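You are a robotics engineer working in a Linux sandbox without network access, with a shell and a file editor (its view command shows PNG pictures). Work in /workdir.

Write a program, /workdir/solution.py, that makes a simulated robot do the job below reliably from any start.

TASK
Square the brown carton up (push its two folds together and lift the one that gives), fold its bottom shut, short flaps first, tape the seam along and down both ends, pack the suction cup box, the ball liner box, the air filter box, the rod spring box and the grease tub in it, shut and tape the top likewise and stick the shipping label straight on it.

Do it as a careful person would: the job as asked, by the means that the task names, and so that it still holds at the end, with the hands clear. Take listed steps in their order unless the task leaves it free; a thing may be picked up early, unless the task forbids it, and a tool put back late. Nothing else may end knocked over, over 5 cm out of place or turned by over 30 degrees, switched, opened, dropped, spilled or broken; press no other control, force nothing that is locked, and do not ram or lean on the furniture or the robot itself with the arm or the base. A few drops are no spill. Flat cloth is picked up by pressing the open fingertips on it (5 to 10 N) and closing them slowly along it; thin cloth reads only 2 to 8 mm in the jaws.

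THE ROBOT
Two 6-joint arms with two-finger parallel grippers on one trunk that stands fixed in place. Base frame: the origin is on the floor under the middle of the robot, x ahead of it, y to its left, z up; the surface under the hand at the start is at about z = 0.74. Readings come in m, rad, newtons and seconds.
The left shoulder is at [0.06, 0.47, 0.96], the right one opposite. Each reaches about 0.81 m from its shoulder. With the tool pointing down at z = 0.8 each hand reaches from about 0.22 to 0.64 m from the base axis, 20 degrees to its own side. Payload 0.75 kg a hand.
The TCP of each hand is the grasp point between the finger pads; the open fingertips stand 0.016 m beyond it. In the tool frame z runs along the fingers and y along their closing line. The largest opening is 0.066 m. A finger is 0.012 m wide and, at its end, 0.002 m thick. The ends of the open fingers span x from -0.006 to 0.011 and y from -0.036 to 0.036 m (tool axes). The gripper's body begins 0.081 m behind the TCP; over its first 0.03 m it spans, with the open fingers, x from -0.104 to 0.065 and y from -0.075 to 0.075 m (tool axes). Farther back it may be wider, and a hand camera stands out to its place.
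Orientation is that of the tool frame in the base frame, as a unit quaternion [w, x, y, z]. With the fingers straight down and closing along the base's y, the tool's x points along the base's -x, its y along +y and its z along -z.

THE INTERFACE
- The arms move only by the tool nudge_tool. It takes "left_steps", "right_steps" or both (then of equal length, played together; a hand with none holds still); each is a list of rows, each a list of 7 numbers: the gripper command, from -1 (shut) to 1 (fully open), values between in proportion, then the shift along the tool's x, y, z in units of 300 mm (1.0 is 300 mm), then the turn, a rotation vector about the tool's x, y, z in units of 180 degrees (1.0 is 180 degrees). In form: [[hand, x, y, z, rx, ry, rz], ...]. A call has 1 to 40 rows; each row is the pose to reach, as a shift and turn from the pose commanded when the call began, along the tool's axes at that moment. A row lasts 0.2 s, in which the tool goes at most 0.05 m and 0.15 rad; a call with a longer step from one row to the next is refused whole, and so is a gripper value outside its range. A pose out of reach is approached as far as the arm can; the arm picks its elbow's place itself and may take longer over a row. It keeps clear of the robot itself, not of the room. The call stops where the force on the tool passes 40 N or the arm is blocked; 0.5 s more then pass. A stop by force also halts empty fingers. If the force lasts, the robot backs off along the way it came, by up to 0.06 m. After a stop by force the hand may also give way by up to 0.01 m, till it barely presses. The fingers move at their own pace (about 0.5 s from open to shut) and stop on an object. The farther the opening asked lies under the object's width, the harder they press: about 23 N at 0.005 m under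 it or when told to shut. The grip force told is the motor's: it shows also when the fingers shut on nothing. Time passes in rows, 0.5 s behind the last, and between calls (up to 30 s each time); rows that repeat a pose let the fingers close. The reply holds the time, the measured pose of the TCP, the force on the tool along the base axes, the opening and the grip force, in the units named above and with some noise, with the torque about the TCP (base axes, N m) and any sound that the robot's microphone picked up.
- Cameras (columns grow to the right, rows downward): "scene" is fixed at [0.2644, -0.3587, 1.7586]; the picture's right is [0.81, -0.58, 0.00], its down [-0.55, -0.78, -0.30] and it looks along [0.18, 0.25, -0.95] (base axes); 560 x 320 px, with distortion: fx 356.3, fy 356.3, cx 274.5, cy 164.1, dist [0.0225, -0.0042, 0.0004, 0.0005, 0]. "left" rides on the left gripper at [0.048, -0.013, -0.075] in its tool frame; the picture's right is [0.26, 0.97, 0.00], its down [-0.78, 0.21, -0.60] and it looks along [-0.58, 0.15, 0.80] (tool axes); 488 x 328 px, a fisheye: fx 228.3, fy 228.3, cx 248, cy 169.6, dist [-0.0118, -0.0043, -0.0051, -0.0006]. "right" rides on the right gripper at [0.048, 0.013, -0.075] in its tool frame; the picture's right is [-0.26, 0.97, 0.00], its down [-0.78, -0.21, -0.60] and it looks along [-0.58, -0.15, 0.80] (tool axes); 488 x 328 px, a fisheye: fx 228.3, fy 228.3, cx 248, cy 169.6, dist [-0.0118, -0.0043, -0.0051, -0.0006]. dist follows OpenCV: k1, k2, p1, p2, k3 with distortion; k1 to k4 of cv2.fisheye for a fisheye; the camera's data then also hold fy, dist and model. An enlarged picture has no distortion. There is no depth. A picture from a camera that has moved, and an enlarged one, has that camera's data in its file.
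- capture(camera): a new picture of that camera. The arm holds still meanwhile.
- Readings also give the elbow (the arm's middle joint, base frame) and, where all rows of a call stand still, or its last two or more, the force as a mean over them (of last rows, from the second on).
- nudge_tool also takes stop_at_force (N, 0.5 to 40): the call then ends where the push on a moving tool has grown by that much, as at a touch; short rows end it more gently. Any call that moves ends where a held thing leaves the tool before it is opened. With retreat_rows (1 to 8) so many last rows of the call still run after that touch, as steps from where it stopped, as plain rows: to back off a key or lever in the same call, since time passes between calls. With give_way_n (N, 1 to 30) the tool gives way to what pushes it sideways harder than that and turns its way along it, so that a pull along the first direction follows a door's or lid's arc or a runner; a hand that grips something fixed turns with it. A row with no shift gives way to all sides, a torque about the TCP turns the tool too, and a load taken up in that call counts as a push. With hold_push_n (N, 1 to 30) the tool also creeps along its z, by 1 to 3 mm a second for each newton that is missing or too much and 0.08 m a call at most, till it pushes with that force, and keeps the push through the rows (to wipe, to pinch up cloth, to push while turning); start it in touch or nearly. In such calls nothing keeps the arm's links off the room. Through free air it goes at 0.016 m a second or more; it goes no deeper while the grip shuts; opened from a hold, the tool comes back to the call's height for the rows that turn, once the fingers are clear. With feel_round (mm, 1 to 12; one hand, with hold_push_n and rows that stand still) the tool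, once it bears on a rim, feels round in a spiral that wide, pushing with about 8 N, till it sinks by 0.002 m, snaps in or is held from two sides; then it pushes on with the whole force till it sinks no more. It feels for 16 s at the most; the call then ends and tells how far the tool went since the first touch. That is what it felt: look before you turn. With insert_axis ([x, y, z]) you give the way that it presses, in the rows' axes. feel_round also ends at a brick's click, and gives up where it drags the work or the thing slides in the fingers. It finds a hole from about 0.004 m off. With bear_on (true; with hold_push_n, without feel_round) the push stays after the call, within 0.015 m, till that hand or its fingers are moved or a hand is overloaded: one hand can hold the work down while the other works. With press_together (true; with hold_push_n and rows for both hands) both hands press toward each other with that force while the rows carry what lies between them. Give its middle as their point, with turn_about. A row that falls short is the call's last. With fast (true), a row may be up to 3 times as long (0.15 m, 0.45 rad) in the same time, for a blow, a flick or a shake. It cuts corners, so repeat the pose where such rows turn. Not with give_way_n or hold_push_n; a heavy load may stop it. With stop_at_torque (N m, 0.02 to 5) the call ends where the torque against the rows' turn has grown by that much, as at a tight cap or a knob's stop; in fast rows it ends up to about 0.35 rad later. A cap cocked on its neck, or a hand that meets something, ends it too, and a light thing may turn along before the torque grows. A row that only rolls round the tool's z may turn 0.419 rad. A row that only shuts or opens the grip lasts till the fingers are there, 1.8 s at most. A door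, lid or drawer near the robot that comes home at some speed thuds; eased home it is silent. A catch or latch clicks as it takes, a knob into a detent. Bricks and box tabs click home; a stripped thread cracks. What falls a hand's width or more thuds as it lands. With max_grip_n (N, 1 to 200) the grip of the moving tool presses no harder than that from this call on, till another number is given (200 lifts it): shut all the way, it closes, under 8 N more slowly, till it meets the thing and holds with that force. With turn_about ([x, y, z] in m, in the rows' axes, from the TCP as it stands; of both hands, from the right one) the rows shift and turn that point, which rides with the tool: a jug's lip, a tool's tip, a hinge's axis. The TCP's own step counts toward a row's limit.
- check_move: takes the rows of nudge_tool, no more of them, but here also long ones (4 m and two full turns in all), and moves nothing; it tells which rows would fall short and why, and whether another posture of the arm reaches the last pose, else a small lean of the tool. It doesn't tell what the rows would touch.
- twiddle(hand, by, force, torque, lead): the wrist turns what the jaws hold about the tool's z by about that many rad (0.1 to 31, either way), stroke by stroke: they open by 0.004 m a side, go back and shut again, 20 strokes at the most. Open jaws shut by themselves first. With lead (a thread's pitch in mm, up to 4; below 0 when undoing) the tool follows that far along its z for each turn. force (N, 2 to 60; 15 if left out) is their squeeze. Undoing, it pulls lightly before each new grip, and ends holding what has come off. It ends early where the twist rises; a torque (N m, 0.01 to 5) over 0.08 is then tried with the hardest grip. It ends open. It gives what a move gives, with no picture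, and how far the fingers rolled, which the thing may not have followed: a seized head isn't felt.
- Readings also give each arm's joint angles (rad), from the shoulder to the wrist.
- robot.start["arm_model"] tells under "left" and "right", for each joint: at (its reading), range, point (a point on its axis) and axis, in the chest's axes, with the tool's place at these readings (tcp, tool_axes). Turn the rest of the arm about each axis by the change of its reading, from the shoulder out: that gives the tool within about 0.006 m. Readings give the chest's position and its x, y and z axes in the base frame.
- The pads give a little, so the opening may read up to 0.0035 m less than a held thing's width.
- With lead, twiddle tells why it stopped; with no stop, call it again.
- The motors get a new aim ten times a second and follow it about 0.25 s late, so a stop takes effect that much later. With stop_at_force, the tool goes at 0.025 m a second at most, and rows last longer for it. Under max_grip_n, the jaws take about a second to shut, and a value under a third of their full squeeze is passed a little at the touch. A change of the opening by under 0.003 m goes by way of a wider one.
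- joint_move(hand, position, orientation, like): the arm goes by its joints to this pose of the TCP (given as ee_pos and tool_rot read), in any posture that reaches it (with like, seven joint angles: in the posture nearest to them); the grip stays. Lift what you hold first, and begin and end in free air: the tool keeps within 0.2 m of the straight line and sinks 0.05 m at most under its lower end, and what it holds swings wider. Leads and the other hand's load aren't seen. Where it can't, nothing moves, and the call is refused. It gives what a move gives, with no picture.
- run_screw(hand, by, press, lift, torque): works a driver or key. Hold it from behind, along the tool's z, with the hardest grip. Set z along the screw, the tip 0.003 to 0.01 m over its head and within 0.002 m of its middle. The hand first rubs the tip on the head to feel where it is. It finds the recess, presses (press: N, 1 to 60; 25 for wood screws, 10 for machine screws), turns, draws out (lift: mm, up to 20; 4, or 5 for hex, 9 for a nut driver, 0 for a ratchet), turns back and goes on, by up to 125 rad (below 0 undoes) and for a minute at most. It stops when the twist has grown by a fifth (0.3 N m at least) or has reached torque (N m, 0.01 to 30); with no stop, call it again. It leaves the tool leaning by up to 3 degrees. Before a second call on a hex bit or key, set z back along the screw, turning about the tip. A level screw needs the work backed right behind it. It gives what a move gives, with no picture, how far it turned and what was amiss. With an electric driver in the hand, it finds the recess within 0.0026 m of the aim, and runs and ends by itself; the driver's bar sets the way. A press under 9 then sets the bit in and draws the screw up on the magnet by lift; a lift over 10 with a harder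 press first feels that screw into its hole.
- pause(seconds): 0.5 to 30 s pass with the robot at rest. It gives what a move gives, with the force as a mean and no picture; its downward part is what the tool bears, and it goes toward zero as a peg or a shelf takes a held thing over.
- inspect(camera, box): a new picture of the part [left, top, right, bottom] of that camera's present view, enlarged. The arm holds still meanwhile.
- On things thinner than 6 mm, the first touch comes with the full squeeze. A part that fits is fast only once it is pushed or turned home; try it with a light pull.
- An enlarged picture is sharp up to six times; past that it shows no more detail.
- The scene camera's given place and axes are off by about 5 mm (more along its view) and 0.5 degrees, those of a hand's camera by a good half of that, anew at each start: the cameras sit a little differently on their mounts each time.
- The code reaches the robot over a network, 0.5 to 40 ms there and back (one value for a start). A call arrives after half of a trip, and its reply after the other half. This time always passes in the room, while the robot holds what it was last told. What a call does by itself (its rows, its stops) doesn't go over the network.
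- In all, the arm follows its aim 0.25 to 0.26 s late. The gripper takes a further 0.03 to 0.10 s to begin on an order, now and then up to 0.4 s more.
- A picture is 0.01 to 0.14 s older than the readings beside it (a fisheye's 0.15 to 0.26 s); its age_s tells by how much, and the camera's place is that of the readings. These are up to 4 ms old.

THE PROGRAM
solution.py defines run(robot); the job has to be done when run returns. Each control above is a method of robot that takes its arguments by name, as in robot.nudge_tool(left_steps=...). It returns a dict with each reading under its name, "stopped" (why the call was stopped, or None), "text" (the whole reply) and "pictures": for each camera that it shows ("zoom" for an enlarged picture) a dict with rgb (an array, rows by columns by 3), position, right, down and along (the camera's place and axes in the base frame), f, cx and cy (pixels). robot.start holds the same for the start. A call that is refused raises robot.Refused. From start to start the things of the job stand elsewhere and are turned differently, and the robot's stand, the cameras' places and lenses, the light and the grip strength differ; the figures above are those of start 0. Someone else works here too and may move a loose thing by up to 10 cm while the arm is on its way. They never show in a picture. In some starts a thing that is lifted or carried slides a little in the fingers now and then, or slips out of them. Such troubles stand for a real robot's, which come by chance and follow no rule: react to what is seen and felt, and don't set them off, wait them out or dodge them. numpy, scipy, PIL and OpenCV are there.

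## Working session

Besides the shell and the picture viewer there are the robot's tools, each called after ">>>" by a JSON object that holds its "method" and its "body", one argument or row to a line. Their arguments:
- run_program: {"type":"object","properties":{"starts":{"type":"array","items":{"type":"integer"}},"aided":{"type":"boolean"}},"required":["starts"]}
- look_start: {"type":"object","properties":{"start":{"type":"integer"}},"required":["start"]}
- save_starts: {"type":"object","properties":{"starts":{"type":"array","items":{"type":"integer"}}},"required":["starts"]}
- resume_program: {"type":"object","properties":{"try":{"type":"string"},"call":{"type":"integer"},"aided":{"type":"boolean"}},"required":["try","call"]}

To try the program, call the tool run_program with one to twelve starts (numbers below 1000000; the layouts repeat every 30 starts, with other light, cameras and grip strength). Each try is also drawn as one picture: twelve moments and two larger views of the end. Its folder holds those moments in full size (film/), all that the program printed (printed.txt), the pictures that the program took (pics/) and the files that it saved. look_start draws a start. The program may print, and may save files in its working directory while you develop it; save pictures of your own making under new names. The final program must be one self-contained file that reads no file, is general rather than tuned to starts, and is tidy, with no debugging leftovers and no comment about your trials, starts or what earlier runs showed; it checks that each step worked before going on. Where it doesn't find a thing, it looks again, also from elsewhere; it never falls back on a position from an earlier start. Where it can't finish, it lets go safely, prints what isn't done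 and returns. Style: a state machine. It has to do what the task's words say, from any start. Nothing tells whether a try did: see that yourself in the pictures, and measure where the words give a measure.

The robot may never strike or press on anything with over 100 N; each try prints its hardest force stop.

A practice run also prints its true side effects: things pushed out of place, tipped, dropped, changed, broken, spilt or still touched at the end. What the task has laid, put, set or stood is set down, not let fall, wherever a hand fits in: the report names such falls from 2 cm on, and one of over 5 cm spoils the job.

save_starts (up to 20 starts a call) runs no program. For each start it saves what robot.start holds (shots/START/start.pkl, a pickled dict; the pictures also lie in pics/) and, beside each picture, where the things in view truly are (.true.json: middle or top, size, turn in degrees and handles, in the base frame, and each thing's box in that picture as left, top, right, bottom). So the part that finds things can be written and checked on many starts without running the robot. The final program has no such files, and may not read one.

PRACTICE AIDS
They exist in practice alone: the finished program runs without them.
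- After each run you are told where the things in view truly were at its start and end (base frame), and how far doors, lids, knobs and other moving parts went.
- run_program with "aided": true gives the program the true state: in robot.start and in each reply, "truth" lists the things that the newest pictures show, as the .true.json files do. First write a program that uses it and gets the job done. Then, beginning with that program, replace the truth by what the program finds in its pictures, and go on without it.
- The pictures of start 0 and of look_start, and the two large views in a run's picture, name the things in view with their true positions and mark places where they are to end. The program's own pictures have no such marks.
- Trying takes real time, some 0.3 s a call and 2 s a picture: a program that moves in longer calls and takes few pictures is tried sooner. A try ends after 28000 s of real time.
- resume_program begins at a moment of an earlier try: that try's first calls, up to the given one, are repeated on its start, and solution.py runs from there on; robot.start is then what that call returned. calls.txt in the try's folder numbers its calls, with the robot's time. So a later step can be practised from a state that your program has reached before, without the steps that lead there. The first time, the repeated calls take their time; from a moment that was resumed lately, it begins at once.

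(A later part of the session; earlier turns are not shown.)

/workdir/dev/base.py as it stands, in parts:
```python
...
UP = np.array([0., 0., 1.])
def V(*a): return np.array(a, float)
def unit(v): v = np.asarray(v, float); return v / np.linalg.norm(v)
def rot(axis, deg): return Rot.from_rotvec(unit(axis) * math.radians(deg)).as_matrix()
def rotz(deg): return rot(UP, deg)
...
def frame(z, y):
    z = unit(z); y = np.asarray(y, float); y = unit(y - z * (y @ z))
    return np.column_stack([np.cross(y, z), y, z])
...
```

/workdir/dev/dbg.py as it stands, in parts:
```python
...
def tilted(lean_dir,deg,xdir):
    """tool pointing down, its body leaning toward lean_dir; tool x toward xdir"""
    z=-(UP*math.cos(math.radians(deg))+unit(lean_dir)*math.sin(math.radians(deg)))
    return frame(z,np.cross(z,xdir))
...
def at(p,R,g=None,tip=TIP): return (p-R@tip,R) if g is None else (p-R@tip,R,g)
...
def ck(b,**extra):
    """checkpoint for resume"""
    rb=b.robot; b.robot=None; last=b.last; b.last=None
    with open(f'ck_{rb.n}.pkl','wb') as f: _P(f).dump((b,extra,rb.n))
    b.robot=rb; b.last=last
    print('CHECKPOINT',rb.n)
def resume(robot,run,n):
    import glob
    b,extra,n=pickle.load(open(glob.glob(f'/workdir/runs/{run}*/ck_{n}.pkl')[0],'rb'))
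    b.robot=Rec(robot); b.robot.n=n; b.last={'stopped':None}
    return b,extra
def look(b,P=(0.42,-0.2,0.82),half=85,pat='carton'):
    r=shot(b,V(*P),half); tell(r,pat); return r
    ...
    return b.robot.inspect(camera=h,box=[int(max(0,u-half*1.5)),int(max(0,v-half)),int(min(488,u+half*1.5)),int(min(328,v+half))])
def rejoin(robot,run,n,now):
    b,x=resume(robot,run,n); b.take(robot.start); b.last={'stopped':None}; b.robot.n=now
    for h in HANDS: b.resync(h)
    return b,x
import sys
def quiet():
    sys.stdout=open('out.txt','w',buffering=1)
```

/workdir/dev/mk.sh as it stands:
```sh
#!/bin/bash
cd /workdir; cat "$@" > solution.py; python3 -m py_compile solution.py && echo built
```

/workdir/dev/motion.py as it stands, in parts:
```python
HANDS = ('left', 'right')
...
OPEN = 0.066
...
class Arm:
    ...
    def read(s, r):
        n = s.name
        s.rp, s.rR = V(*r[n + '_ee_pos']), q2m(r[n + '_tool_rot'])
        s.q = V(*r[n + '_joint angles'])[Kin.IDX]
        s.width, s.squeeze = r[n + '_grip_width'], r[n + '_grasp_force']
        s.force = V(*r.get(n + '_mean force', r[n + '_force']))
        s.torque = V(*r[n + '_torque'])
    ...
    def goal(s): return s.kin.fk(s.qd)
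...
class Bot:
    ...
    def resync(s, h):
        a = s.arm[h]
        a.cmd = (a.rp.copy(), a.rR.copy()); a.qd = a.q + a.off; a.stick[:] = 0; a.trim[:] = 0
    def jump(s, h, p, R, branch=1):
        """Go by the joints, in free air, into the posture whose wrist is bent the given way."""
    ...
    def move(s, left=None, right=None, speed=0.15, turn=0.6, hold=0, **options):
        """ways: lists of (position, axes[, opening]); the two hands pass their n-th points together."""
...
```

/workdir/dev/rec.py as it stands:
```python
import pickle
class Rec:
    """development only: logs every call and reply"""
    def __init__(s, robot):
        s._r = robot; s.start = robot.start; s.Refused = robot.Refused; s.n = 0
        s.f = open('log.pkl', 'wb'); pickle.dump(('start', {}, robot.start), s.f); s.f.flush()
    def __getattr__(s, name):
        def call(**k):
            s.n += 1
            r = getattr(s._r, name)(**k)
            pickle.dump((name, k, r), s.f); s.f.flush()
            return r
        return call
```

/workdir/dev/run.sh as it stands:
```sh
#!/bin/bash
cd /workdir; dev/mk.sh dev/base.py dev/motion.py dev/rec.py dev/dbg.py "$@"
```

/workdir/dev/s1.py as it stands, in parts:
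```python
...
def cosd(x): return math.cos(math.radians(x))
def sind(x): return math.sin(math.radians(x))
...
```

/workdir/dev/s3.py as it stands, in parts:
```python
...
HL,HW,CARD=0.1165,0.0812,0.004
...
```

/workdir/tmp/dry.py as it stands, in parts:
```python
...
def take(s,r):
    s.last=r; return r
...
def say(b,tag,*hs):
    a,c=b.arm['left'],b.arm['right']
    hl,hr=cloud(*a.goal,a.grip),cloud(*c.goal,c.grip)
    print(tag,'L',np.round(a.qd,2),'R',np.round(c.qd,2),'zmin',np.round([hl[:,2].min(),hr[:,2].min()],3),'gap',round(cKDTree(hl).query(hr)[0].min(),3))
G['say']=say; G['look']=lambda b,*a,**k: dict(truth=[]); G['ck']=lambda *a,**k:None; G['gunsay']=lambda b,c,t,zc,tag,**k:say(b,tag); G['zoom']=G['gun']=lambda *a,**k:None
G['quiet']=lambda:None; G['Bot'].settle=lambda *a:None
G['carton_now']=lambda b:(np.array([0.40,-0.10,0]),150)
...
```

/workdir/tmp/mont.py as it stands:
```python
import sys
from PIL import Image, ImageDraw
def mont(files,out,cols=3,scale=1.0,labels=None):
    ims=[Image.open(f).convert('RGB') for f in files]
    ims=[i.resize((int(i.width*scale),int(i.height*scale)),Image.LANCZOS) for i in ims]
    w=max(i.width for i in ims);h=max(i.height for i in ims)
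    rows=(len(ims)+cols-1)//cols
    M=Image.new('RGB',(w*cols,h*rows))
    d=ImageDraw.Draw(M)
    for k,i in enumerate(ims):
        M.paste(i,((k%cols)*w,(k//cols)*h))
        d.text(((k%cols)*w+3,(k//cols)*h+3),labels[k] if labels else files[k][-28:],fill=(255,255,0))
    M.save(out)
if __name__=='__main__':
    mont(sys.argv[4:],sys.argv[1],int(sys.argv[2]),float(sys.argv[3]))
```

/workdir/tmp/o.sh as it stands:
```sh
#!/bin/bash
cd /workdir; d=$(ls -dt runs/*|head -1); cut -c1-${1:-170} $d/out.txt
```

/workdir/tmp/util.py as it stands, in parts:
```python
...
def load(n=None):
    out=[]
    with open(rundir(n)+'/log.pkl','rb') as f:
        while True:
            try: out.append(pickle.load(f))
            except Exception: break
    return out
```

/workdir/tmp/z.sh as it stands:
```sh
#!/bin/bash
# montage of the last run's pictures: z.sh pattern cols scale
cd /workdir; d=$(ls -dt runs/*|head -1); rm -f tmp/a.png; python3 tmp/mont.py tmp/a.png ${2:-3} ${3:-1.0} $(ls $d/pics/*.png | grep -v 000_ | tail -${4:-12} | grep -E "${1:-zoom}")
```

>>> {"method": "resume_program", "body": {
  "try": "049_start9",
  "call": 162,
  "aided": true
}}

```text
start 9: the program ran to its end; ended at 332 s after 62 calls; force stops 0; side effects: none; picture: runs/052_start9/film.png
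truly, at the start (base frame, m): suction cup box middle [0.324, 0.103, 0.76], turned -176.0 degrees; brown carton inside top [0.365, -0.095, 0.823], turned -90.0 degrees; ball liner box middle [0.295, 0.19, 0.755], turned -90.0 degrees; air filter box middle [0.44, 0.096, 0.76], turned 127.0 degrees; rod spring box middle [0.471, 0.218, 0.754], turned 67.0 degrees; grease tub middle [0.386, 0.185, 0.759], turned -86.0 degrees; shipping label middle [0.59, 0.14, 0.815], turned -90.0 degrees; brown carton front bottom flap middle [0.319, -0.095, 0.742], turned to 0.0 degrees (shut 90.0, open 0.0); brown carton left bottom flap middle [0.323, -0.06, 0.748], turned to 0.0 degrees (shut 90.0, open 0.0); brown carton back bottom flap middle [0.319, -0.255, 0.751], turned to 0.0 degrees (shut 90.0, open 0.0); brown carton left wall middle [0.41, -0.06, 0.748], turned to 2.0 degrees (shut 90.0, open 0.0); brown carton back wall middle [0.41, -0.255, 0.751], turned to 178.0 degrees (shut 90.0, open 0.0); brown carton left top flap middle [0.497, -0.06, 0.748], turned to 0.0 degrees (shut 90.0, open 0.0); brown carton front top flap middle [0.501, -0.095, 0.742], turned to 0.0 degrees (shut 90.0, open 0.0); brown carton back top flap middle [0.501, -0.255, 0.751], turned to 0.0 degrees (shut 90.0, open 0.0); folded teal t-shirt middle [0.386, 0.41, 0.791], turned -90.0 degrees
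truly, at the end (base frame, m): brown carton middle [0.355, -0.179, 0.871], turned -38.0 degrees; suction cup box middle [0.324, 0.103, 0.76], turned -176.0 degrees; brown carton inside top [0.405, -0.114, 0.916], turned -38.0 degrees; ball liner box middle [0.295, 0.19, 0.755], turned -90.0 degrees; air filter box middle [0.44, 0.096, 0.76], turned 127.0 degrees; rod spring box middle [0.471, 0.218, 0.754], turned 67.0 degrees; grease tub middle [0.386, 0.185, 0.759], turned -86.0 degrees; shipping label middle [0.59, 0.14, 0.815], turned -90.0 degrees; brown carton left wall middle [0.311, -0.041, 0.871], turned to 91.9 degrees (shut 90.0, open 0.0); brown carton right wall middle [0.496, -0.183, 0.871], turned to 91.9 degrees (shut 90.0, open 0.0); brown carton right bottom flap middle [0.463, -0.16, 0.918], turned to 90.0 degrees (shut 90.0, open 0.0); brown carton left bottom flap middle [0.344, -0.065, 0.918], turned to 90.0 degrees (shut 90.0, open 0.0); brown carton front bottom flap middle [0.38, -0.147, 0.922], turned to 89.9 degrees (shut 90.0, open 0.0); brown carton left top flap middle [0.311, -0.041, 0.784], turned to -0.0 degrees (shut 90.0, open 0.0); brown carton right top flap middle [0.496, -0.184, 0.784], turned to 0.0 degrees (shut 90.0, open 0.0); brown carton back bottom flap middle [0.426, -0.078, 0.922], turned to 90.3 degrees (shut 90.0, open 0.0)
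truly, parts that move: brown carton front bottom flap turns from 90 (shut) to 0 (open) degrees: 0 at the start, 0 to 90 on the way, 89.9 at the end; brown carton left bottom flap turns from 90 (shut) to 0 (open) degrees: 0 at the start, 0 to 90 on the way, 90 at the end; brown carton back bottom flap turns from 90 (shut) to 0 (open) degrees: 0 at the start, 0 to 90.3 on the way, 90.3 at the end; brown carton left wall turns from 90 (shut) to 0 (open) degrees: 2 at the start, 2 to 91.9 on the way, 91.9 at the end; brown carton back wall turns from 90 (shut) to 0 (open) degrees: 178 at the start, 88.1 to 178 on the way, 88.1 at the end; brown carton left top flap turns from 90 (shut) to 0 (open) degrees: 0 at the start, 0 to 0 on the way, -0 at the end; brown carton front top flap turns from 90 (shut) to 0 (open) degrees: 0 at the start, 0 to 0 on the way, 0 at the end; brown carton back top flap turns from 90 (shut) to 0 (open) degrees: 0 at the start, 0 to 0.3 on the way, 0.3 at the end
```

```bash
cd /workdir; tmp/o.sh | sed 's/ r p \[[^]]*\]//' | paste - - | sed 's/  */ /g'; tmp/z.sh zoom 2 1 4
```

```text
#164 on err [ 13.4 -18.8 -2.2] [-1.3 -1. -1.9] F [11. -0. -4.] w 0.0219 	 roller [-123. -3. -67.] T [-0.46 -0.34 -0.04] carton [0.407, -0.112, 0.916] -40.0 gun in tool [ 0.04 -0.019 0.031] -41.0 90 []
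#166 far -0.057 err [ 13.3 -20.4 -5. ] [-1.1 -0.3 -2.2] F [ 7. -3. -7.] w 0.022 	 roller [-122. -6. -62.] T [-0.44 -0.36 -0.13] []
#167 far -0.050 err [ 13.9 -20.3 -6.9] [-1.2 -0.3 -2.1] F [ 6. -4. -8.] w 0.022 	 roller [-123. -6. -57.] T [-0.29 -0.52 -0.08] []
#168 far -0.043 err [ 13.6 -19.4 -5.2] [-1.1 -0.4 -2.1] F [ 5. -4. -8.] w 0.0221 	 roller [-122. -5. -48.] T [-0.34 -0.54 -0.1 ] []
#169 far -0.036 err [ 13.1 -18.4 -5.5] [-1.1 -0.4 -1.9] F [ 4. -4. -7.] w 0.0221 	 roller [-121. -4. -41.] T [-0.3 -0.6 0. ] []
#170 far -0.029 err [ 12.1 -15.7 -5.3] [-1.5 -0.5 -1.4] F [ 5. -2. -8.] w 0.0221 	 roller [-120. -4. -34.] T [-0.31 -0.62 0.1 ] ['heard: rip']
#171 far -0.022 err [ 11.9 -15.4 -5.7] [-1.6 -0.7 -1.5] F [ 4. -3. -9.] w 0.0221 	 roller [-120. -3. -27.] T [-0.3 -0.64 0.06] []
#172 far -0.015 err [ 11.4 -15.3 -5.4] [-1.5 -0.7 -1.5] F [ 4. -2. -9.] w 0.0222 	 roller [-119. -4. -20.] T [-0.35 -0.66 0.09] ['heard: rip']
#173 far -0.008 err [ 11.2 -15.1 -4.8] [-1.5 -0.7 -1.4] F [ 5. -2. -9.] w 0.0222 	 roller [-119. -4. -12.] T [-0.39 -0.63 0.07] []
#174 far -0.001 err [ 11.4 -14.6 -4.5] [-1.5 -0.7 -1.4] F [ 4. -2. -8.] w 0.0222 	 roller [-119. -3. -5.] T [-0.35 -0.65 0.05] []
#175 off err [-2.1 -0.6 -3.3] [ 0.5 0.3 -0.1] F [-6. -3. -8.] w 0.0217 	 roller [-148. -1. -4.] T [ 0.16 0.01 -0.07] carton [0.406, -0.112, 0.916] -40.0 gun in tool [ 0.04 -0.017 0.033] -33.0 92 []
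#177 away err [-0.5 -0.6 -1.3] [ 0.1 0.4 -0.6] F [ -8. -3. -10.] w 0.0217 	 roller [-179. -1. 109.] T [0.12 0.03 0.04] ['heard: snap']
#183 over err [ 0.3 -0.4 1.6] [1.4 1.2 0.1] F [ 0. -5. -3.] w 0.0217 	 roller [160. 0. -9.] T [ 0.21 0.4 -0.1 ] carton [0.406, -0.112, 0.916] -40.0 gun in tool [ 0.042 -0.019 0.034] -38.0 91 []
CHECKPOINT 184	
#185 on err [-12.8 4.8 -3.7] [1.1 0.9 1.4] F [-5. 12. -7.] w 0.0218 	 roller [133. 0. -11.] T [ 0.23 0.46 -0.23] ['heard: rip']
#186 near 0.012 -0.012 err [-12.8 4.7 1.6] [1.4 1.2 1.7] F [-2. -0. -2.] w 0.0218 	 roller [134. 1. -16.] T [0.23 0.48 0.05] []
#187 near 0.012 -0.020 err [-12.7 4.6 2.1] [1.6 1.2 1.4] F [-3. 2. -1.] w 0.0218 	 roller [134. 0. -24.] T [ 0.2 0.48 -0.08] []
#188 near 0.012 -0.028 err [-12.4 4.4 3.1] [1.8 1.2 1.4] F [-4. 3. -1.] w 0.0218 	 roller [133. 1. -32.] T [ 0.25 0.45 -0.19] ['heard: rip']
#189 near 0.012 -0.036 err [-12.4 4.4 2.2] [1.6 1. 1.3] F [-3. 1. -1.] w 0.0218 	 roller [133. 0. -40.] T [ 0.25 0.48 -0.17] []
#190 near 0.012 -0.044 err [-12.4 4.7 2.5] [1.6 1.1 1.4] F [-3. 3. -3.] w 0.0218 	 roller [133. 1. -48.] T [ 0.25 0.3 -0.16] []
#191 near 0.012 -0.052 err [-12.2 5. 3.3] [1.4 1.3 1.7] F [-3. -0. -2.] w 0.0218 	 roller [134. 2. -55.] T [ 0.21 0.35 -0.18] []
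#192 near 0.012 -0.060 err [-12.1 4.4 1.9] [1.7 1.3 1.6] F [-2. 0. -1.] w 0.0218 	 roller [133. 1. -65.] T [ 0.25 0.52 -0.05] []
#193 near 0.012 -0.068 err [-12.3 4.5 0.8] [1.2 1.2 1.5] F [-2. -5. -0.] w 0.0218 	 roller [133. 1. -73.] T [ 0.26 0.49 -0.07] []
#194 off err [0.2 1. 1.1] [1. 0.9 0.1] F [ 2. -10. -1.] w 0.0218 	 roller [148. 1. -71.] T [0.3 0.23 0.09] carton [0.406, -0.112, 0.916] -40.0 gun in tool [ 0.043 -0.018 0.033] -38.0 91 []
#196 on err [-20.8 6.6 -3.5] [1.3 1.2 2.4] F [-7. 13. -6.] w 0.0219 	 roller [129. -0. -12.] T [ 0.33 0.55 -0.28] ['heard: rip']
#197 near 0.024 -0.012 err [-20.3 5.9 1.6] [1.9 1.4 2.5] F [-6. 2. -2.] w 0.0219 	 roller [129. -0. -18.] T [ 0.3 0.55 -0.31] []
#198 near 0.024 -0.020 err [-20.2 6.2 2.1] [2. 1.2 2.5] F [-6. 3. -1.] w 0.0219 	 roller [129. 0. -25.] T [ 0.25 0.54 -0.28] ['heard: rip']
#199 near 0.024 -0.028 err [-20. 6.2 3.2] [2. 1.2 2.5] F [-5. 4. -1.] w 0.0219 	 roller [129. 1. -32.] T [ 0.28 0.48 -0.29] []
#200 near 0.024 -0.036 err [-20.1 6.2 3.5] [2. 1.2 2.5] F [-5. 2. -1.] w 0.0219 	 roller [129. 1. -40.] T [ 0.27 0.49 -0.23] ['heard: rip']
#201 near 0.024 -0.044 err [-19.9 6.2 3.3] [2. 1.2 2.5] F [-5. 4. -1.] w 0.0219 	 roller [129. 1. -48.] T [ 0.29 0.5 -0.26] []
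#202 near 0.024 -0.052 err [-19.8 6.3 1.5] [1.9 1.1 2.5] F [-5. 1. -2.] w 0.0219 	 roller [128. 1. -57.] T [ 0.33 0.52 -0.24] []
#203 near 0.024 -0.060 err [-19.7 6.2 3.1] [1.8 1. 2.6] F [-5. 1. -2.] w 0.0219 	 roller [128. 1. -63.] T [ 0.3 0.53 -0.27] []
#204 near 0.024 -0.068 err [-19.6 6.5 2.5] [1.3 1. 2.4] F [-2. -5. -2.] w 0.0219 	 roller [128. 1. -71.] T [ 0.28 0.36 -0.04] []
#205 off err [1. 0.3 2.1] [1.2 1. 0.2] F [ 2. -10. -1.] w 0.0219 	 roller [147. 2. -71.] T [0.29 0.21 0.14] carton [0.409, -0.115, 0.916] -39.0 gun in tool [ 0.043 -0.017 0.032] -39.0 91 []
#207 up err [-0.3 -1.5 -1.8] [ 0.1 0.1 -0.6] F [ -7. -2. -10.] w 0.0219 	 roller [-150. -1. 98.] T [ 0.13 -0.01 -0.09] ['heard: snap']
```

View /workdir/tmp/a.png

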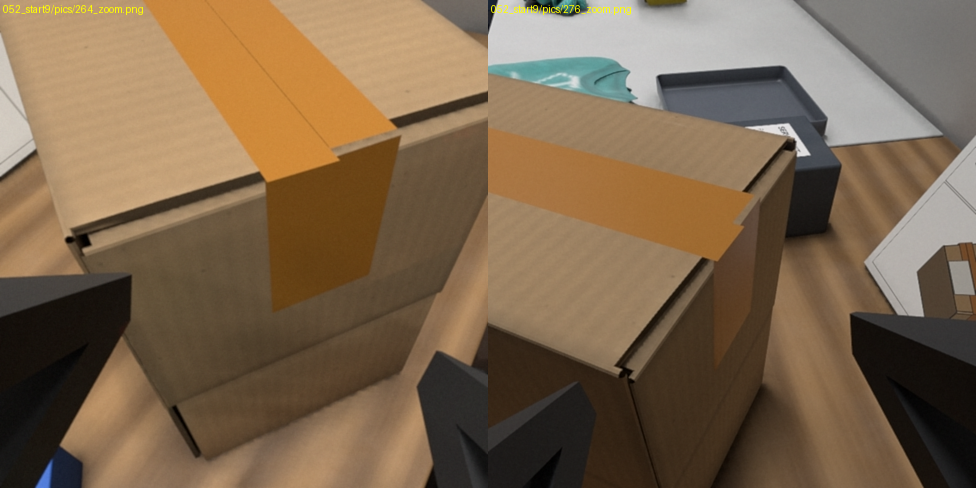

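```bash
cd /workdir
cat tmp/plan.py | head -50; python3 - <<'E'
import json,glob,numpy as np
for s in range(30):
    T={}
    for f in glob.glob(f'/workdir/shots/{s}/pics/*.true.json'):
        d=json.load(open(f)); d=d if isinstance(d,list) else d.get('things',d)
        for t in d: T[t['name']]=t
    g=[T.get(n) for n in ('suction cup box','ball liner box','air filter box','rod spring box','grease tub')]
    c=T.get('brown carton inside'); l=T.get('shipping label'); gun=T.get('red tape gun')
    f=lambda t:'   -      ' if not t else '%3d,%4d'%tuple(round(x*100) for x in t.get('centre',t.get('top'))[:2])
    print('%2d'%s,' | '.join(f(t) for t in g),'|| c',f(c),c and c['yaw'],'l',f(l),l and l['yaw'],'g',f(gun),gun and gun['yaw'])
E
```

```text
import sys,pickle,json; sys.path.insert(0,'dev')
from base import *
ims=[]
for s in map(int,sys.argv[1:]):
    st=pickle.load(open(f'shots/{s}/start.pkl','rb')); c=st['pictures']['scene']
    xs=np.arange(0.85,0.15,-0.003); ys=np.arange(0.42,-0.72,-0.003)
    P=np.stack(np.broadcast_arrays(xs[:,None],ys[None,:],0.75),-1)
    uv=project(c,P).astype(np.float32)
    im=cv2.remap(c['rgb'][...,::-1].copy(),uv[...,0],uv[...,1],cv2.INTER_LINEAR)
    for x in np.arange(0.2,0.9,0.1):
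        for y in np.arange(-0.7,0.45,0.1):
            cv2.circle(im,(int((0.42-y)/0.003),int((0.85-x)/0.003)),2 if abs(y)<0.01 or abs(x-0.5)<0.01 else 1,(255,255,0),-1)
    cv2.putText(im,str(s),(5,20),0,0.7,(0,0,255),2)
    ims.append(im)
while len(ims)%4: ims.append(ims[0]*0)
cv2.imwrite('tmp/a.png',np.vstack([np.hstack(ims[i:i+4]) for i in range(0,len(ims),4)]))
 0  29,   7 |  49,  13 |  46,   4 |  40,  13 |  31,  17 || c  32, -19 -77.0 l  62,   8 -76.0 g    -       None
 1  34,   8 |  37,  17 |  45,   6 |  54,   3 |  51,  15 || c  28, -15 -73.0 l  64,   9 -65.0 g    -       None
 2  41,   6 |  41,  23 |  53,   8 |  56,  25 |  53,  18 || c  43, -11 -87.0 l  69,  14 -90.0 g    -       None
 3  32,   9 |  42,  17 |  58,  -1 |  44,   8 |  58, -10 || c  33, -12 -79.0 l  66,  16 -72.0 g    -       None
 4  32,   4 |  48,  12 |  40,  14 |  44,   2 |  62,  -8 || c  29, -19 -73.0 l  61,  14 -98.0 g    -       None
 5  35,   5 |  29,  16 |  50,   5 |  49,  18 |  56,  -7 || c  33, -15 -86.0 l  64,  11 -86.0 g    -       None
 6  55,  22 |  30,  18 |  42,   7 |  52,   7 |  43,  18 || c  42, -10 -90.0 l  64,  14 -90.0 g    -       None
 7  50,  20 |  34,  10 |  55,   6 |  41,  21 |  42,   7 || c  36,  -9 -92.0 l  62,  20 -95.0 g    -       None
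 8  32,  14 |  36,  22 |  48,  10 |  50,  25 |  57,  13 || c  36, -11 -67.0 l  65,  13 -86.0 g    -       None
 9  32,  10 |  30,  19 |  44,  10 |  47,  22 |  39,  18 || c  36, -10 -90.0 l  59,  14 -90.0 g    -       None
10  35,  10 |  36,  23 |  46,  20 |  45,  11 |  55,  12 || c  38, -11 -93.0 l  66,  18 -94.0 g    -       None
11  52,  22 |  34,  13 |  44,  10 |  42,  21 |  55,  11 || c  42, -10 -83.0 l  67,  12 -70.0 g    -       None
12  34,  15 |  51,  -1 |  42,   3 |  31,   0 |  48,  14 || c  35, -18 -92.0 l  63,  12 -64.0 g    -       None
13  34,  10 |  44,  18 |  55,  16 |  53,   1 |  51,   8 || c  35, -19 -72.0 l  65,   9 -108.0 g  52, -50 7.0
14  28,   1 |  38,  18 |  46,   5 |  50,  16 |  38,   2 || c  36, -20 -69.0 l  60,   7 -87.0 g    -       None
15  51,  10 |  29,  16 |  31,   5 |  41,  18 |  40,   6 || c  34, -13 -103.0 l  62,  13 -75.0 g    -       None
16  34,   6 |  52,  19 |  42,  10 |  40,  20 |  31,  -3 || c  45, -12 -124.0 l  64,  15 -92.0 g    -       None
17  31,  10 |  41,   8 |  55,  16 |  46,  16 |  36,  20 || c  43, -13 -80.0 l  69,  14 -112.0 g    -       None
18  33,  12 |  48,  22 |  54,  12 |  44,  12 |  39,  22 || c  42, -11 -88.0 l  66,  15 -67.0 g    -       None
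19  32,  25 |  50,  23 |  35,  15 |  48,   7 |  48,  14 || c  36, -10 -90.0 l  59,  14 -90.0 g    -       None
20  33,  13 |  34,  22 |  41,  14 |  55,  23 |  54,  11 || c  46,  -7 -85.0 l  64,  14 -97.0 g    -       None
21  52,   8 |  29,  20 |  54,  24 |  35,  10 |  44,  17 || c  43, -13 -85.0 l  63,  12 -113.0 g    -       None
22  34,   8 |  35,  18 |  45,  21 |  58,  -2 |  46,  10 || c  36, -14 -74.0 l  62,  11 -81.0 g    -       None
23  51,   6 |  39,  19 |  49,  16 |  42,   4 |  30,   9 || c  37, -21 -62.0 l  62,   6 -66.0 g    -       None
24  43,   0 |  33,  -7 |  53, -11 |  62, -22 |  52,   2 || c  37, -35 -55.0 l  64,  -6 -70.0 g    -       None
25  42,  12 |  52,  12 |  35,   1 |  31,  16 |  56,   1 || c  42, -14 -90.0 l  64,   9 -90.0 g    -       None
26  35,   2 |  39,  17 |  52,   6 |  55,  13 |  64,  -8 || c  42, -15 -93.0 l  64,  13 -83.0 g    -       None
27  35,   7 |  31,  18 |  41,  16 |  44,   7 |  49,  18 || c  42, -12 -74.0 l  60,  13 -83.0 g    -       None
28  33,   8 |  34,  17 |  56,  23 |  44,  14 |  55,  12 || c  35, -11 -77.0 l  66,  15 -126.0 g    -       None
29  33,   9 |  32,  20 |  50,  14 |  56,  23 |  40,  18 || c  44,  -9 -91.0 l  67,  11 -65.0 g    -       None
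```

```bash
cd /workdir; python3 tmp/plan.py $(seq 0 15); cp tmp/a.png tmp/b.png; python3 tmp/plan.py $(seq 16 29)
```

```text
(no output)
```

View /workdir/tmp/b.png

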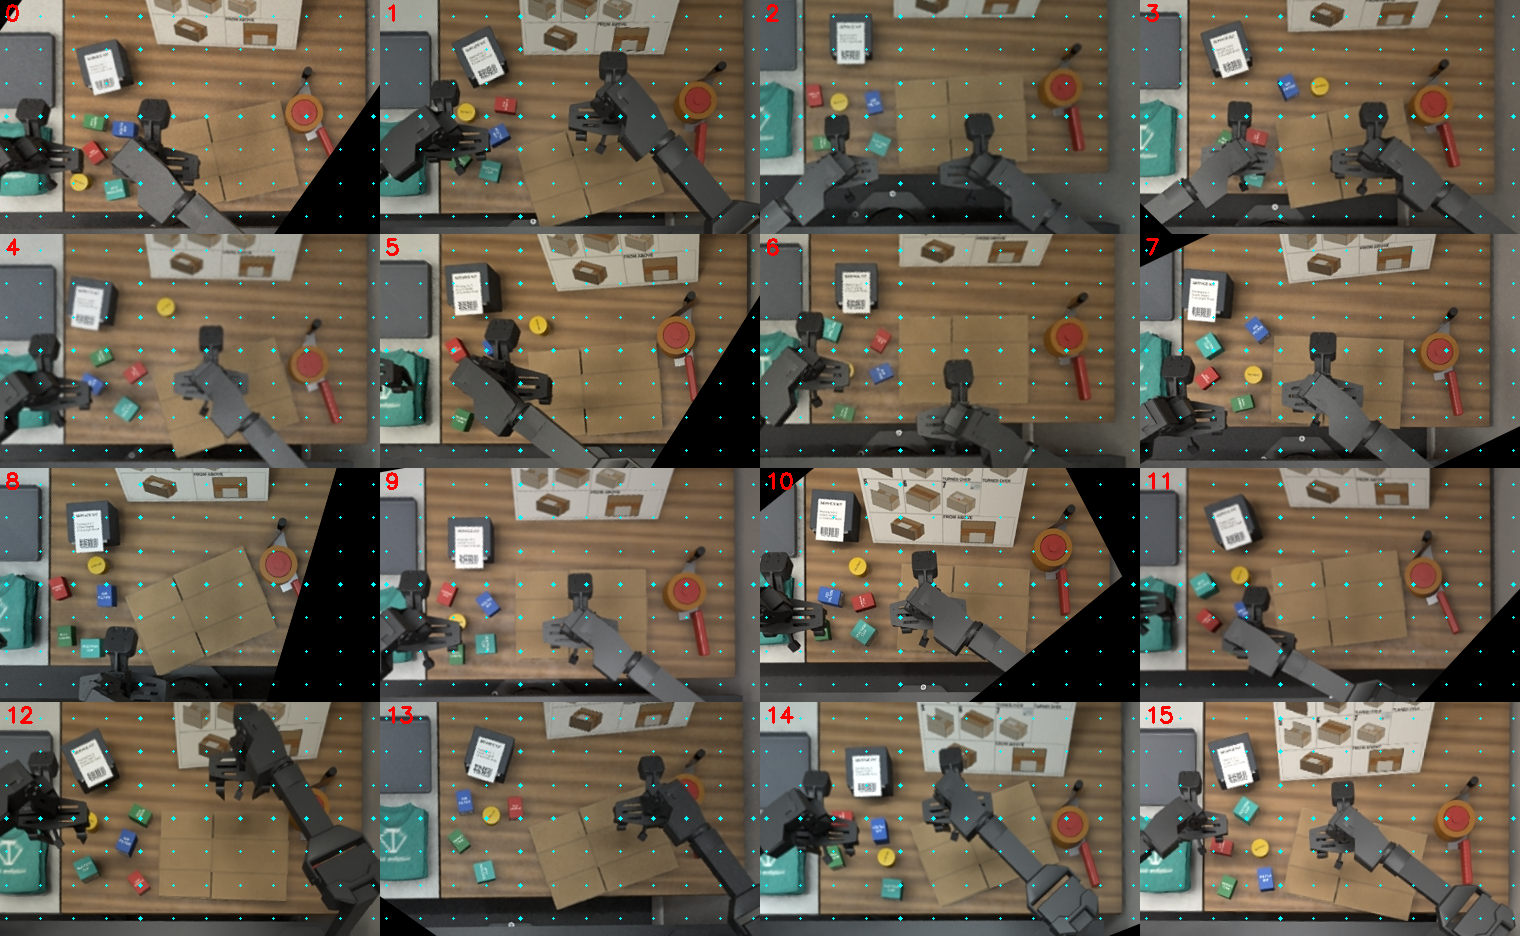

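View /workdir/tmp/a.png

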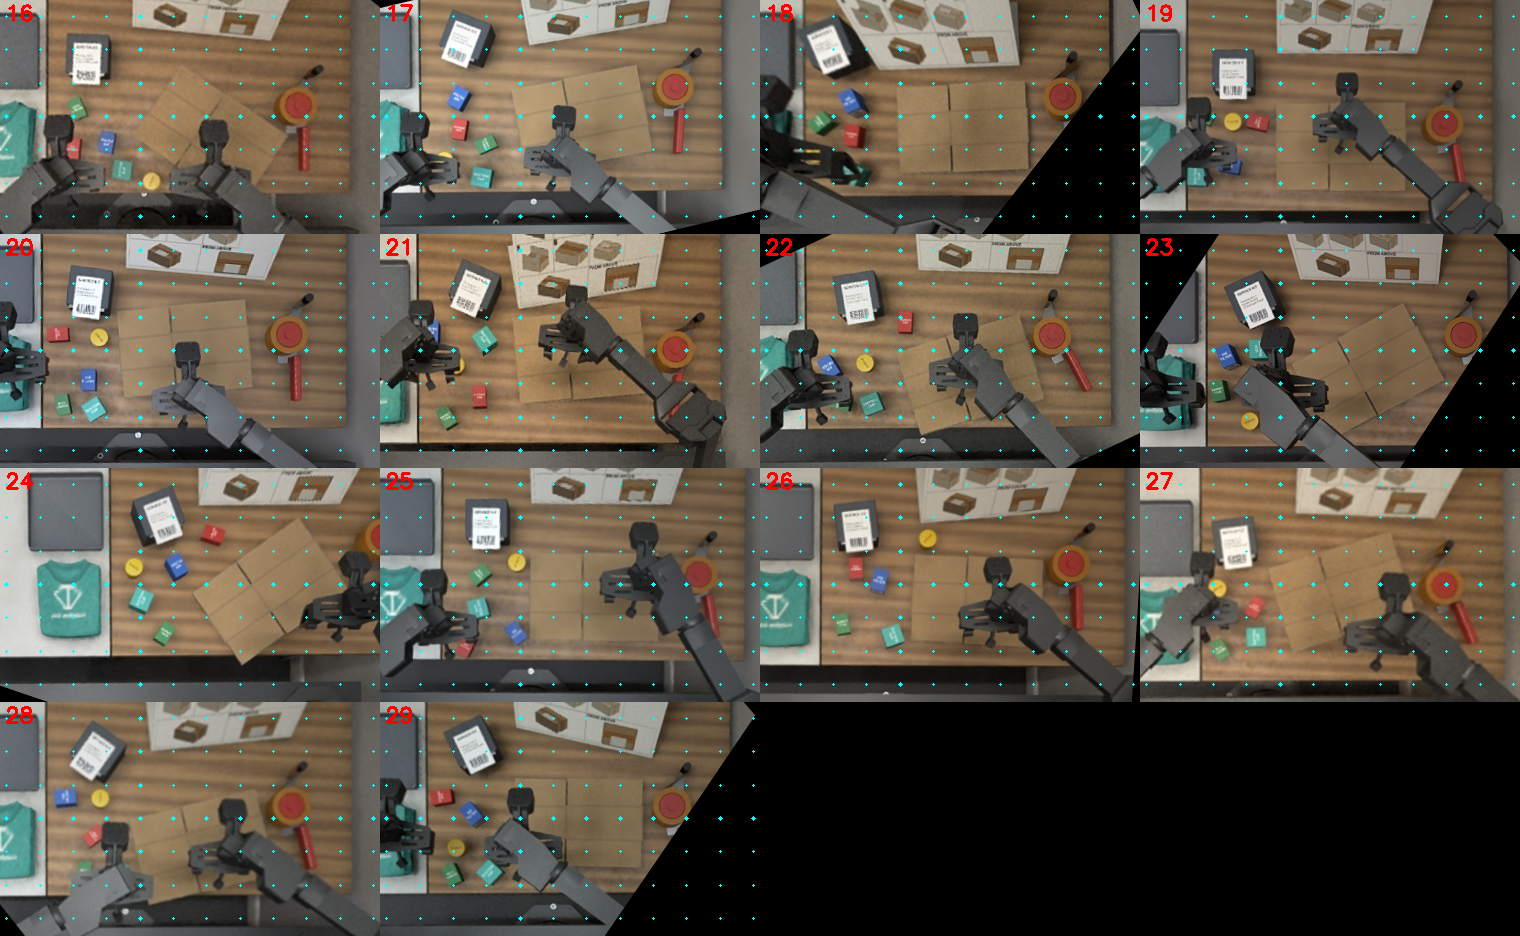

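```bash
cd /workdir; tail -2 runs/052_start9/calls.txt; grep -n "joint_move" runs/052_start9/calls.txt | tail -2; python3 - <<'E'
s=open('dev/dbg.py').read()
s=s[:s.index('def rejoin')]+'''def rejoin(robot,run,n,now):
    b,x=resume(robot,run,n); b.take(robot.start); b.last={'stopped':None}; b.robot.n=now
    for h in HANDS:
        a=b.arm[h]; b.resync(h); a.grip=a.width if a.squeeze<3 else 0.0
        p,R=a.goal; b.jump(h,p+UP*0.01,R,np.sign(a.q[4]))
    return b,x
'''+s[s.index('import sys\ndef quiet'):]
open('dev/dbg.py','w').write(s)
E
cat > dev/s4.py <<'E'
def axis_t(phi): return rotz(-phi)@V(-1,0,0)
def turn_over(b,c0,phi0,c1,phi1,sign=1):
    half=0.1185; z0,z1,top=0.855,0.809,0.925
    def both(c,phi,z,psi,gap,kap):
        t=axis_t(phi); e=rot(t,psi*sign)@UP; k=kap*cosd(psi)
        zr=t*cosd(k)-e*sind(k); zl=-t*cosd(35)-UP*sind(35)
        return (at(c+t*(half+gap)+UP*z,frame(zl,np.cross(zl,-UP)),0.0),
                at(c-t*(half+gap)+UP*z,frame(zr,np.cross(zr,e)),OPEN))
    def go(keys,**k):
        ps=[both(*x) for x in keys]
        return b.move(left=[p[0] for p in ps],right=[p[1] for p in ps],**k)
    l,r=both(c0,phi0,z0+0.12,0,0.02,55)
    b.jump('left',*l[:2]); b.jump('right',*r[:2])
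    go([(c0,phi0,z0,0,0.02,45)]); say(b,'beside')
    go([(c0,phi0,z0,0,-0.012,45)],speed=0.03,hold=1); say(b,'squeezed')
    mid=(c0+c1)/2
    go([(c0,phi0,z0+0.02,0,-0.012,45),(mid,65,top-0.01,0,-0.012,40),(mid,80,top,10,-0.012,40)],speed=0.06,turn=0.4,hold=1); say(b,'up'); look(b)
    go([(mid,80,top,p,-0.012,38) for p in range(20,100,10)],speed=0.08,turn=0.5,hold=1); say(b,'90'); look(b)
    go([(mid,80,top,p,-0.012,38) for p in range(100,181,10)],speed=0.08,turn=0.5,hold=1); say(b,'180'); look(b)
    go([(c1,(80+phi1)/2,top-0.03,180,-0.012,38),(c1,phi1,z1+0.03,180,-0.012,38)],speed=0.06,turn=0.4)
    go([(c1,phi1,z1-0.002,180,-0.012,38)],speed=0.03,hold=1); say(b,'down')
    go([(c1,phi1,z1,180,0.02,38)],speed=0.04); go([(c1,phi1,z1+0.15,180,0.03,38)])
    return look(b)
def spread(b,c,t,zc=0.846):
    m=np.cross(t,UP)
    def pose(side,ang,r,gap=0.0):
        o=m*side; along=UP*cosd(ang)+o*sind(ang); normal=-o*cosd(ang)+UP*sind(ang)
        lean=np.interp(ang,[0,90,135],[25,20,20])
        R=tilted(unit(o+t*0.8),lean,t) if side>0 else tilted(o,lean,o)
        return at(c+t*0.04+o*HW+UP*zc+along*r+normal*(0.005+gap),R,0.0)
    for h,s in (('left',1),('right',-1)):
        p,R,g=pose(s,0,0.14,-0.02); b.jump(h,p,R)
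    b.move(left=[pose(1,0,0.10,0.022),pose(1,0,0.055,0.022)],right=[pose(-1,0,0.10,0.022),pose(-1,0,0.055,0.022)],speed=0.06); say(b,'inside')
    for angs in ((0,15,30),(45,60),(75,90),(105,120),(135,)):
        b.move(left=[pose(1,a,0.055) for a in angs],right=[pose(-1,a,0.055) for a in angs],speed=0.04,hold=1); say(b,f'{angs[-1]}'); look(b,pat='top')
    b.move(left=[pose(1,a,0.055) for a in (110,85,60,40)],right=[pose(-1,a,0.055) for a in (110,85,60,40)],speed=0.04)
    (pl,Rl),(pr,Rr)=b.arm['left'].goal,b.arm['right'].goal
    b.move(left=(pl+UP*0.10+V(0,0.12,0),Rl),right=(pr+UP*0.10+V(0,-0.1,0),Rr)); return look(b)
E
cat > dev/e15.py <<'E'
def run(robot):
    quiet(); b,x=rejoin(robot,'052',184,222)
    b.move(left=(V(0.3,0.2,1.05),b.arm['left'].goal[1]))
    r=turn_over(b,V(0.405,-0.114,0),38,V(0.41,-0.16,0),45)
    c,yaw=V(0.41,-0.16,0),-45
    k=T(r,'inside')
    if k: c=V(*k['top'][:2],0); print(k)
    ck(b,c=c)
    spread(b,c,axis_t(45)); ck(b,c=c)
E
dev/run.sh dev/s1.py dev/s2.py dev/s3.py dev/s4.py dev/e15.py; sed -i "s/G\['quiet'\]=lambda:None;/G['quiet']=lambda:None; G['rejoin']=lambda r,a,b,c:G['resume'](r,a,b);/" tmp/dry.py; python3 tmp/dry.py
```

```text
223 332.0 s capture
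224 332.1 s inspect
220:220 327.9 s joint_move
222:222 332.0 s joint_move
builtTraceback (most recent call last):
  File "/workdir/tmp/dry.py", line 24, in <module>
    G['run'](Fake())
    ~~~~~~~~^^^^^^^^
  File "solution.py", line 504, in run
    r=turn_over(b,V(0.405,-0.114,0),38,V(0.41,-0.16,0),45)
  File "solution.py", line 475, in turn_over
    b.jump('left',*l[:2]); b.jump('right',*r[:2])
                           ~~~~~~^^^^^^^^^^^^^^^^
  File "solution.py", line 169, in jump
    if not found: raise Trouble(f'{h} hand cannot reach {p}')
                  ^^^^^^^^^^^^^^^^^^^^^^^^^^^^^^^^^^^^^^^^^^^
<run_path>.Trouble: right hand cannot reach [ 0.524  -0.2069  0.9858]
```

```bash
cd /workdir; python3 - <<'E'
s=open('dev/s4.py').read()
s=s.replace("z0+0.12,0,0.02,55)","z0+0.10,0,0.02,75)").replace("z0,0,0.02,45)","z0,0,0.02,60)").replace("z0,0,-0.012,45)","z0,0,-0.012,60)").replace("z0+0.02,0,-0.012,45),(mid,65,top-0.01,0,-0.012,40)","z0+0.02,0,-0.012,60),(mid,65,top-0.03,0,-0.012,50)")
open('dev/s4.py','w').write(s)
E
dev/run.sh dev/s1.py dev/s2.py dev/s3.py dev/s4.py dev/e15.py;  python3 tmp/dry.py 2>&1 | grep -v '^ '
```

```text
built
beside L [ 1.32  0.49  1.88 -1.69  0.53  2.13] R [0.36 0.97 0.74 0.45 1.71 1.02] zmin [0.852 0.853] gap 0.273
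squeezed L [ 1.28  0.55  1.76 -1.63  0.49  2.02] R [0.41 0.88 0.91 0.45 1.62 1.03] zmin [0.852 0.853] gap 0.21
Traceback (most recent call last):
<run_path>.Trouble: left hand cannot reach [ 0.3497 -0.0327  0.9038], [ 1.0474  0.4423  1.8032 -0.0237 -0.0638  0.0226]
```

```bash
cd /workdir; python3 - <<'E'
s=open('dev/s4.py').read()
s=s.replace("zl=-t*cosd(35)-UP*sind(35)","zl=-axis_t(np.interp(phi,[40,62],[22,32]))*cosd(30)-UP*sind(30)").replace("mid,65,top-0.03,0,-0.012,50","mid,55,top-0.03,0,-0.012,50").replace("mid,80,","mid,62,").replace("(80+phi1)","(62+phi1)")
open('dev/s4.py','w').write(s)
E
dev/run.sh dev/s1.py dev/s2.py dev/s3.py dev/s4.py dev/e15.py;  python3 tmp/dry.py 2>&1 | grep -v '^ '
```

```text
built
beside L [ 1.42  0.6   1.74 -1.5   0.84  2.16] R [0.36 0.97 0.74 0.45 1.71 1.02] zmin [0.848 0.853] gap 0.273
squeezed L [ 1.37  0.66  1.62 -1.47  0.81  2.08] R [0.41 0.88 0.91 0.45 1.62 1.03] zmin [0.848 0.853] gap 0.209
up L [ 1.24  0.47  1.69 -1.48  0.58  1.85] R [0.2  0.64 1.3  0.79 1.65 1.24] zmin [0.918 0.898] gap 0.21
90 L [ 1.24  0.47  1.69 -1.48  0.58  1.85] R [0.09 0.85 1.4  1.31 1.87 2.42] zmin [0.918 0.85 ] gap 0.212
Traceback (most recent call last):
<run_path>.Trouble: right hand cannot reach [ 0.4567 -0.2463  0.9311], [ 0.0757  0.5585  1.7598 -1.8082 -1.4699 -0.1314]
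```

```bash
cd /workdir; sed -i 's/def turn_over(b,c0,phi0,c1,phi1,sign=1)/def turn_over(b,c0,phi0,c1,phi1,sign=-1)/' dev/s4.py
dev/run.sh dev/s1.py dev/s2.py dev/s3.py dev/s4.py dev/e15.py;  python3 tmp/dry.py 2>&1 | grep -v '^ '
```

```text
built
beside L [ 1.42  0.6   1.74 -1.5   0.84  2.16] R [0.36 0.97 0.74 0.45 1.71 1.02] zmin [0.848 0.853] gap 0.273
squeezed L [ 1.37  0.66  1.62 -1.47  0.81  2.08] R [0.41 0.88 0.91 0.45 1.62 1.03] zmin [0.848 0.853] gap 0.209
up L [ 1.24  0.47  1.69 -1.48  0.58  1.85] R [0.17 0.5  1.55 0.89 1.4  0.87] zmin [0.918 0.898] gap 0.21
90 L [ 1.24  0.47  1.69 -1.48  0.58  1.85] R [ 0.1   0.87  1.36  1.33  1.88 -0.7 ] zmin [0.918 0.85 ] gap 0.212
180 L [ 1.24  0.47  1.69 -1.48  0.58  1.85] R [ 0.19  0.56  1.42  0.85  1.53 -2.08] zmin [0.918 0.922] gap 0.21
down L [ 1.35  0.84  1.44 -1.52  0.77  2.09] R [ 0.21  1.    1.01  0.73  1.69 -2.27] zmin [0.8   0.804] gap 0.21
Traceback (most recent call last):
<run_path>.Trouble: left hand cannot reach [ 0.4535 -0.0594  1.0015]
```

```bash
cd /workdir; python3 - <<'E'
s=open('dev/s4.py').read()
s=s.replace("R=tilted(unit(o+t*0.8),lean,t)","R=tilted(unit(o+t*1.2),lean+15,t)").replace("c+t*0.04+o*HW","c+t*0.06+o*HW").replace("pose(s,0,0.14,-0.02)","pose(s,0,0.12,-0.02)")
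open('dev/s4.py','w').write(s)
E
dev/run.sh dev/s1.py dev/s2.py dev/s3.py dev/s4.py dev/e15.py;  python3 tmp/dry.py 2>&1 | grep -v '^ ' | tail -7
```

```text
built
down L [ 1.35  0.84  1.44 -1.52  0.77  2.09] R [ 0.21  1.    1.01  0.73  1.69 -2.27] zmin [0.8   0.804] gap 0.21
inside L [ 0.89  0.72  1.11  0.54  0.78 -0.05] R [ 0.88  0.04  2.09 -0.08  0.58  0.15] zmin [0.898 0.899] gap 0.037
30 L [ 0.8   0.73  1.11  0.55  0.84 -0.14] R [ 0.9  -0.08  2.25 -0.08  0.57  0.17] zmin [0.894 0.895] gap 0.119
60 L [ 0.76  0.76  1.1   0.55  0.85 -0.19] R [ 0.91 -0.1   2.33 -0.09  0.53  0.19] zmin [0.875 0.876] gap 0.154
90 L [ 0.75  0.8   1.09  0.54  0.84 -0.22] R [ 0.91 -0.05  2.38 -0.09  0.46  0.2 ] zmin [0.849 0.85 ] gap 0.167
120 L [ 0.76  0.84  1.11  0.57  0.78 -0.25] R [ 0.9   0.05  2.39 -0.12  0.35  0.22] zmin [0.82  0.821] gap 0.157
135 L [ 0.77  0.86  1.12  0.57  0.75 -0.26] R [ 0.9   0.11  2.38 -0.13  0.31  0.23] zmin [0.808 0.809] gap 0.142
```

>>> {"method": "resume_program", "body": {
  "try": "052_start9",
  "call": 222,
  "aided": true
}}

```text
start 9: the program crashed; ended at 334 s after 2 calls; force stops 0; side effects: none; picture: runs/053_start9/film.png
truly, at the start (base frame, m): suction cup box middle [0.324, 0.103, 0.76], turned -176.0 degrees; brown carton inside top [0.365, -0.095, 0.823], turned -90.0 degrees; ball liner box middle [0.295, 0.19, 0.755], turned -90.0 degrees; air filter box middle [0.44, 0.096, 0.76], turned 127.0 degrees; rod spring box middle [0.471, 0.218, 0.754], turned 67.0 degrees; grease tub middle [0.386, 0.185, 0.759], turned -86.0 degrees; shipping label middle [0.59, 0.14, 0.815], turned -90.0 degrees; brown carton front bottom flap middle [0.319, -0.095, 0.742], turned to 0.0 degrees (shut 90.0, open 0.0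); brown carton left bottom flap middle [0.323, -0.06, 0.748], turned to 0.0 degrees (shut 90.0, open 0.0); brown carton back bottom flap middle [0.319, -0.255, 0.751], turned to 0.0 degrees (shut 90.0, open 0.0); brown carton left wall middle [0.41, -0.06, 0.748], turned to 2.0 degrees (shut 90.0, open 0.0); brown carton back wall middle [0.41, -0.255, 0.751], turned to 178.0 degrees (shut 90.0, open 0.0); brown carton left top flap middle [0.497, -0.06, 0.748], turned to 0.0 degrees (shut 90.0, open 0.0); brown carton front top flap middle [0.501, -0.095, 0.742], turned to 0.0 degrees (shut 90.0, open 0.0); brown carton back top flap middle [0.501, -0.255, 0.751], turned to 0.0 degrees (shut 90.0, open 0.0); folded teal t-shirt middle [0.386, 0.41, 0.791], turned -90.0 degrees
truly, at the end (base frame, m): brown carton middle [0.355, -0.179, 0.871], turned -38.0 degrees; suction cup box middle [0.324, 0.103, 0.76], turned -176.0 degrees; brown carton inside top [0.405, -0.114, 0.916], turned -38.0 degrees; ball liner box middle [0.295, 0.19, 0.755], turned -90.0 degrees; air filter box middle [0.44, 0.096, 0.76], turned 127.0 degrees; rod spring box middle [0.471, 0.218, 0.754], turned 67.0 degrees; grease tub middle [0.386, 0.185, 0.759], turned -86.0 degrees; shipping label middle [0.59, 0.14, 0.815], turned -90.0 degrees; brown carton left wall middle [0.311, -0.041, 0.871], turned to 91.9 degrees (shut 90.0, open 0.0); brown carton right bottom flap middle [0.463, -0.16, 0.918], turned to 90.0 degrees (shut 90.0, open 0.0); brown carton right wall middle [0.496, -0.183, 0.871], turned to 91.9 degrees (shut 90.0, open 0.0); brown carton left bottom flap middle [0.344, -0.065, 0.918], turned to 90.0 degrees (shut 90.0, open 0.0); brown carton front bottom flap middle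 [0.38, -0.147, 0.922], turned to 89.9 degrees (shut 90.0, open 0.0); brown carton back bottom flap middle [0.426, -0.078, 0.922], turned to 90.3 degrees (shut 90.0, open 0.0); brown carton right top flap middle [0.496, -0.184, 0.784], turned to 0.0 degrees (shut 90.0, open 0.0); brown carton back wall middle [0.451, -0.046, 0.871], turned to 88.1 degrees (shut 90.0, open 0.0)
truly, parts that move: brown carton front bottom flap turns from 90 (shut) to 0 (open) degrees: 0 at the start, 0 to 90 on the way, 89.9 at the end; brown carton left bottom flap turns from 90 (shut) to 0 (open) degrees: 0 at the start, 0 to 90 on the way, 90 at the end; brown carton back bottom flap turns from 90 (shut) to 0 (open) degrees: 0 at the start, 0 to 90.3 on the way, 90.3 at the end; brown carton left wall turns from 90 (shut) to 0 (open) degrees: 2 at the start, 2 to 91.9 on the way, 91.9 at the end; brown carton back wall turns from 90 (shut) to 0 (open) degrees: 178 at the start, 88.1 to 178 on the way, 88.1 at the end; brown carton left top flap turns from 90 (shut) to 0 (open) degrees: 0 at the start, 0 to 0 on the way, 0 at the end; brown carton front top flap turns from 90 (shut) to 0 (open) degrees: 0 at the start, 0 to 0 on the way, 0 at the end; brown carton back top flap turns from 90 (shut) to 0 (open) degrees: 0 at the start, 0 to 0 on the way, 0 at the end
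Traceback (most recent call last):
  File "solution.py", line 503, in run
    b.move(left=(V(0.3,0.2,1.05),b.arm['left'].goal[1]))
    ~~~~~~^^^^^^^^^^^^^^^^^^^^^^^^^^^^^^^^^^^^^^^^^^^^^^
  File "solution.py", line 203, in move
    a.stick = kept; raise Trouble(f'{h} hand cannot reach {p}, {q2}')
                    ^^^^^^^^^^^^^^^^^^^^^^^^^^^^^^^^^^^^^^^^^^^^^^^^^
<run_path>.Trouble: left hand cannot reach [0.2804 0.0871 0.9771], [ 1.0127 -0.07    2.3696  2.8608  0.289  -0.0272]
```

```bash
cd /workdir; tmp/o.sh 230; tmp/z.sh zoom 4 0.7 12
```

```text
ls: cannot access 'runs/053_start9/pics/*.png': No such file or directory
Traceback (most recent call last):
  File "/workdir/tmp/mont.py", line 15, in <module>
    mont(sys.argv[4:],sys.argv[1],int(sys.argv[2]),float(sys.argv[3]))
    ~~~~^^^^^^^^^^^^^^^^^^^^^^^^^^^^^^^^^^^^^^^^^^^^^^^^^^^^^^^^^^^^^^
  File "/workdir/tmp/mont.py", line 6, in mont
    w=max(i.width for i in ims);h=max(i.height for i in ims)
ValueError: max() iterable argument is empty
```

View /workdir/tmp/a.png

```text
The path /workdir/tmp/a.png does not exist. Please provide a valid path.
```

```bash
cd /workdir; sed -i "s/    b.move(left=(V(0.3,0.2,1.05),b.arm\['left'\].goal\[1\]))/    b.jump('left',V(0.3,0.2,1.05),tilted(V(-1,1,0),10,V(-1,1,0))); b.jump('right',V(0.4,-0.42,1.1),tilted(V(-1,0,0),10,V(-1,0,0)))/" dev/e15.py; dev/run.sh dev/s1.py dev/s2.py dev/s3.py dev/s4.py dev/e15.py
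```

```text
built
```

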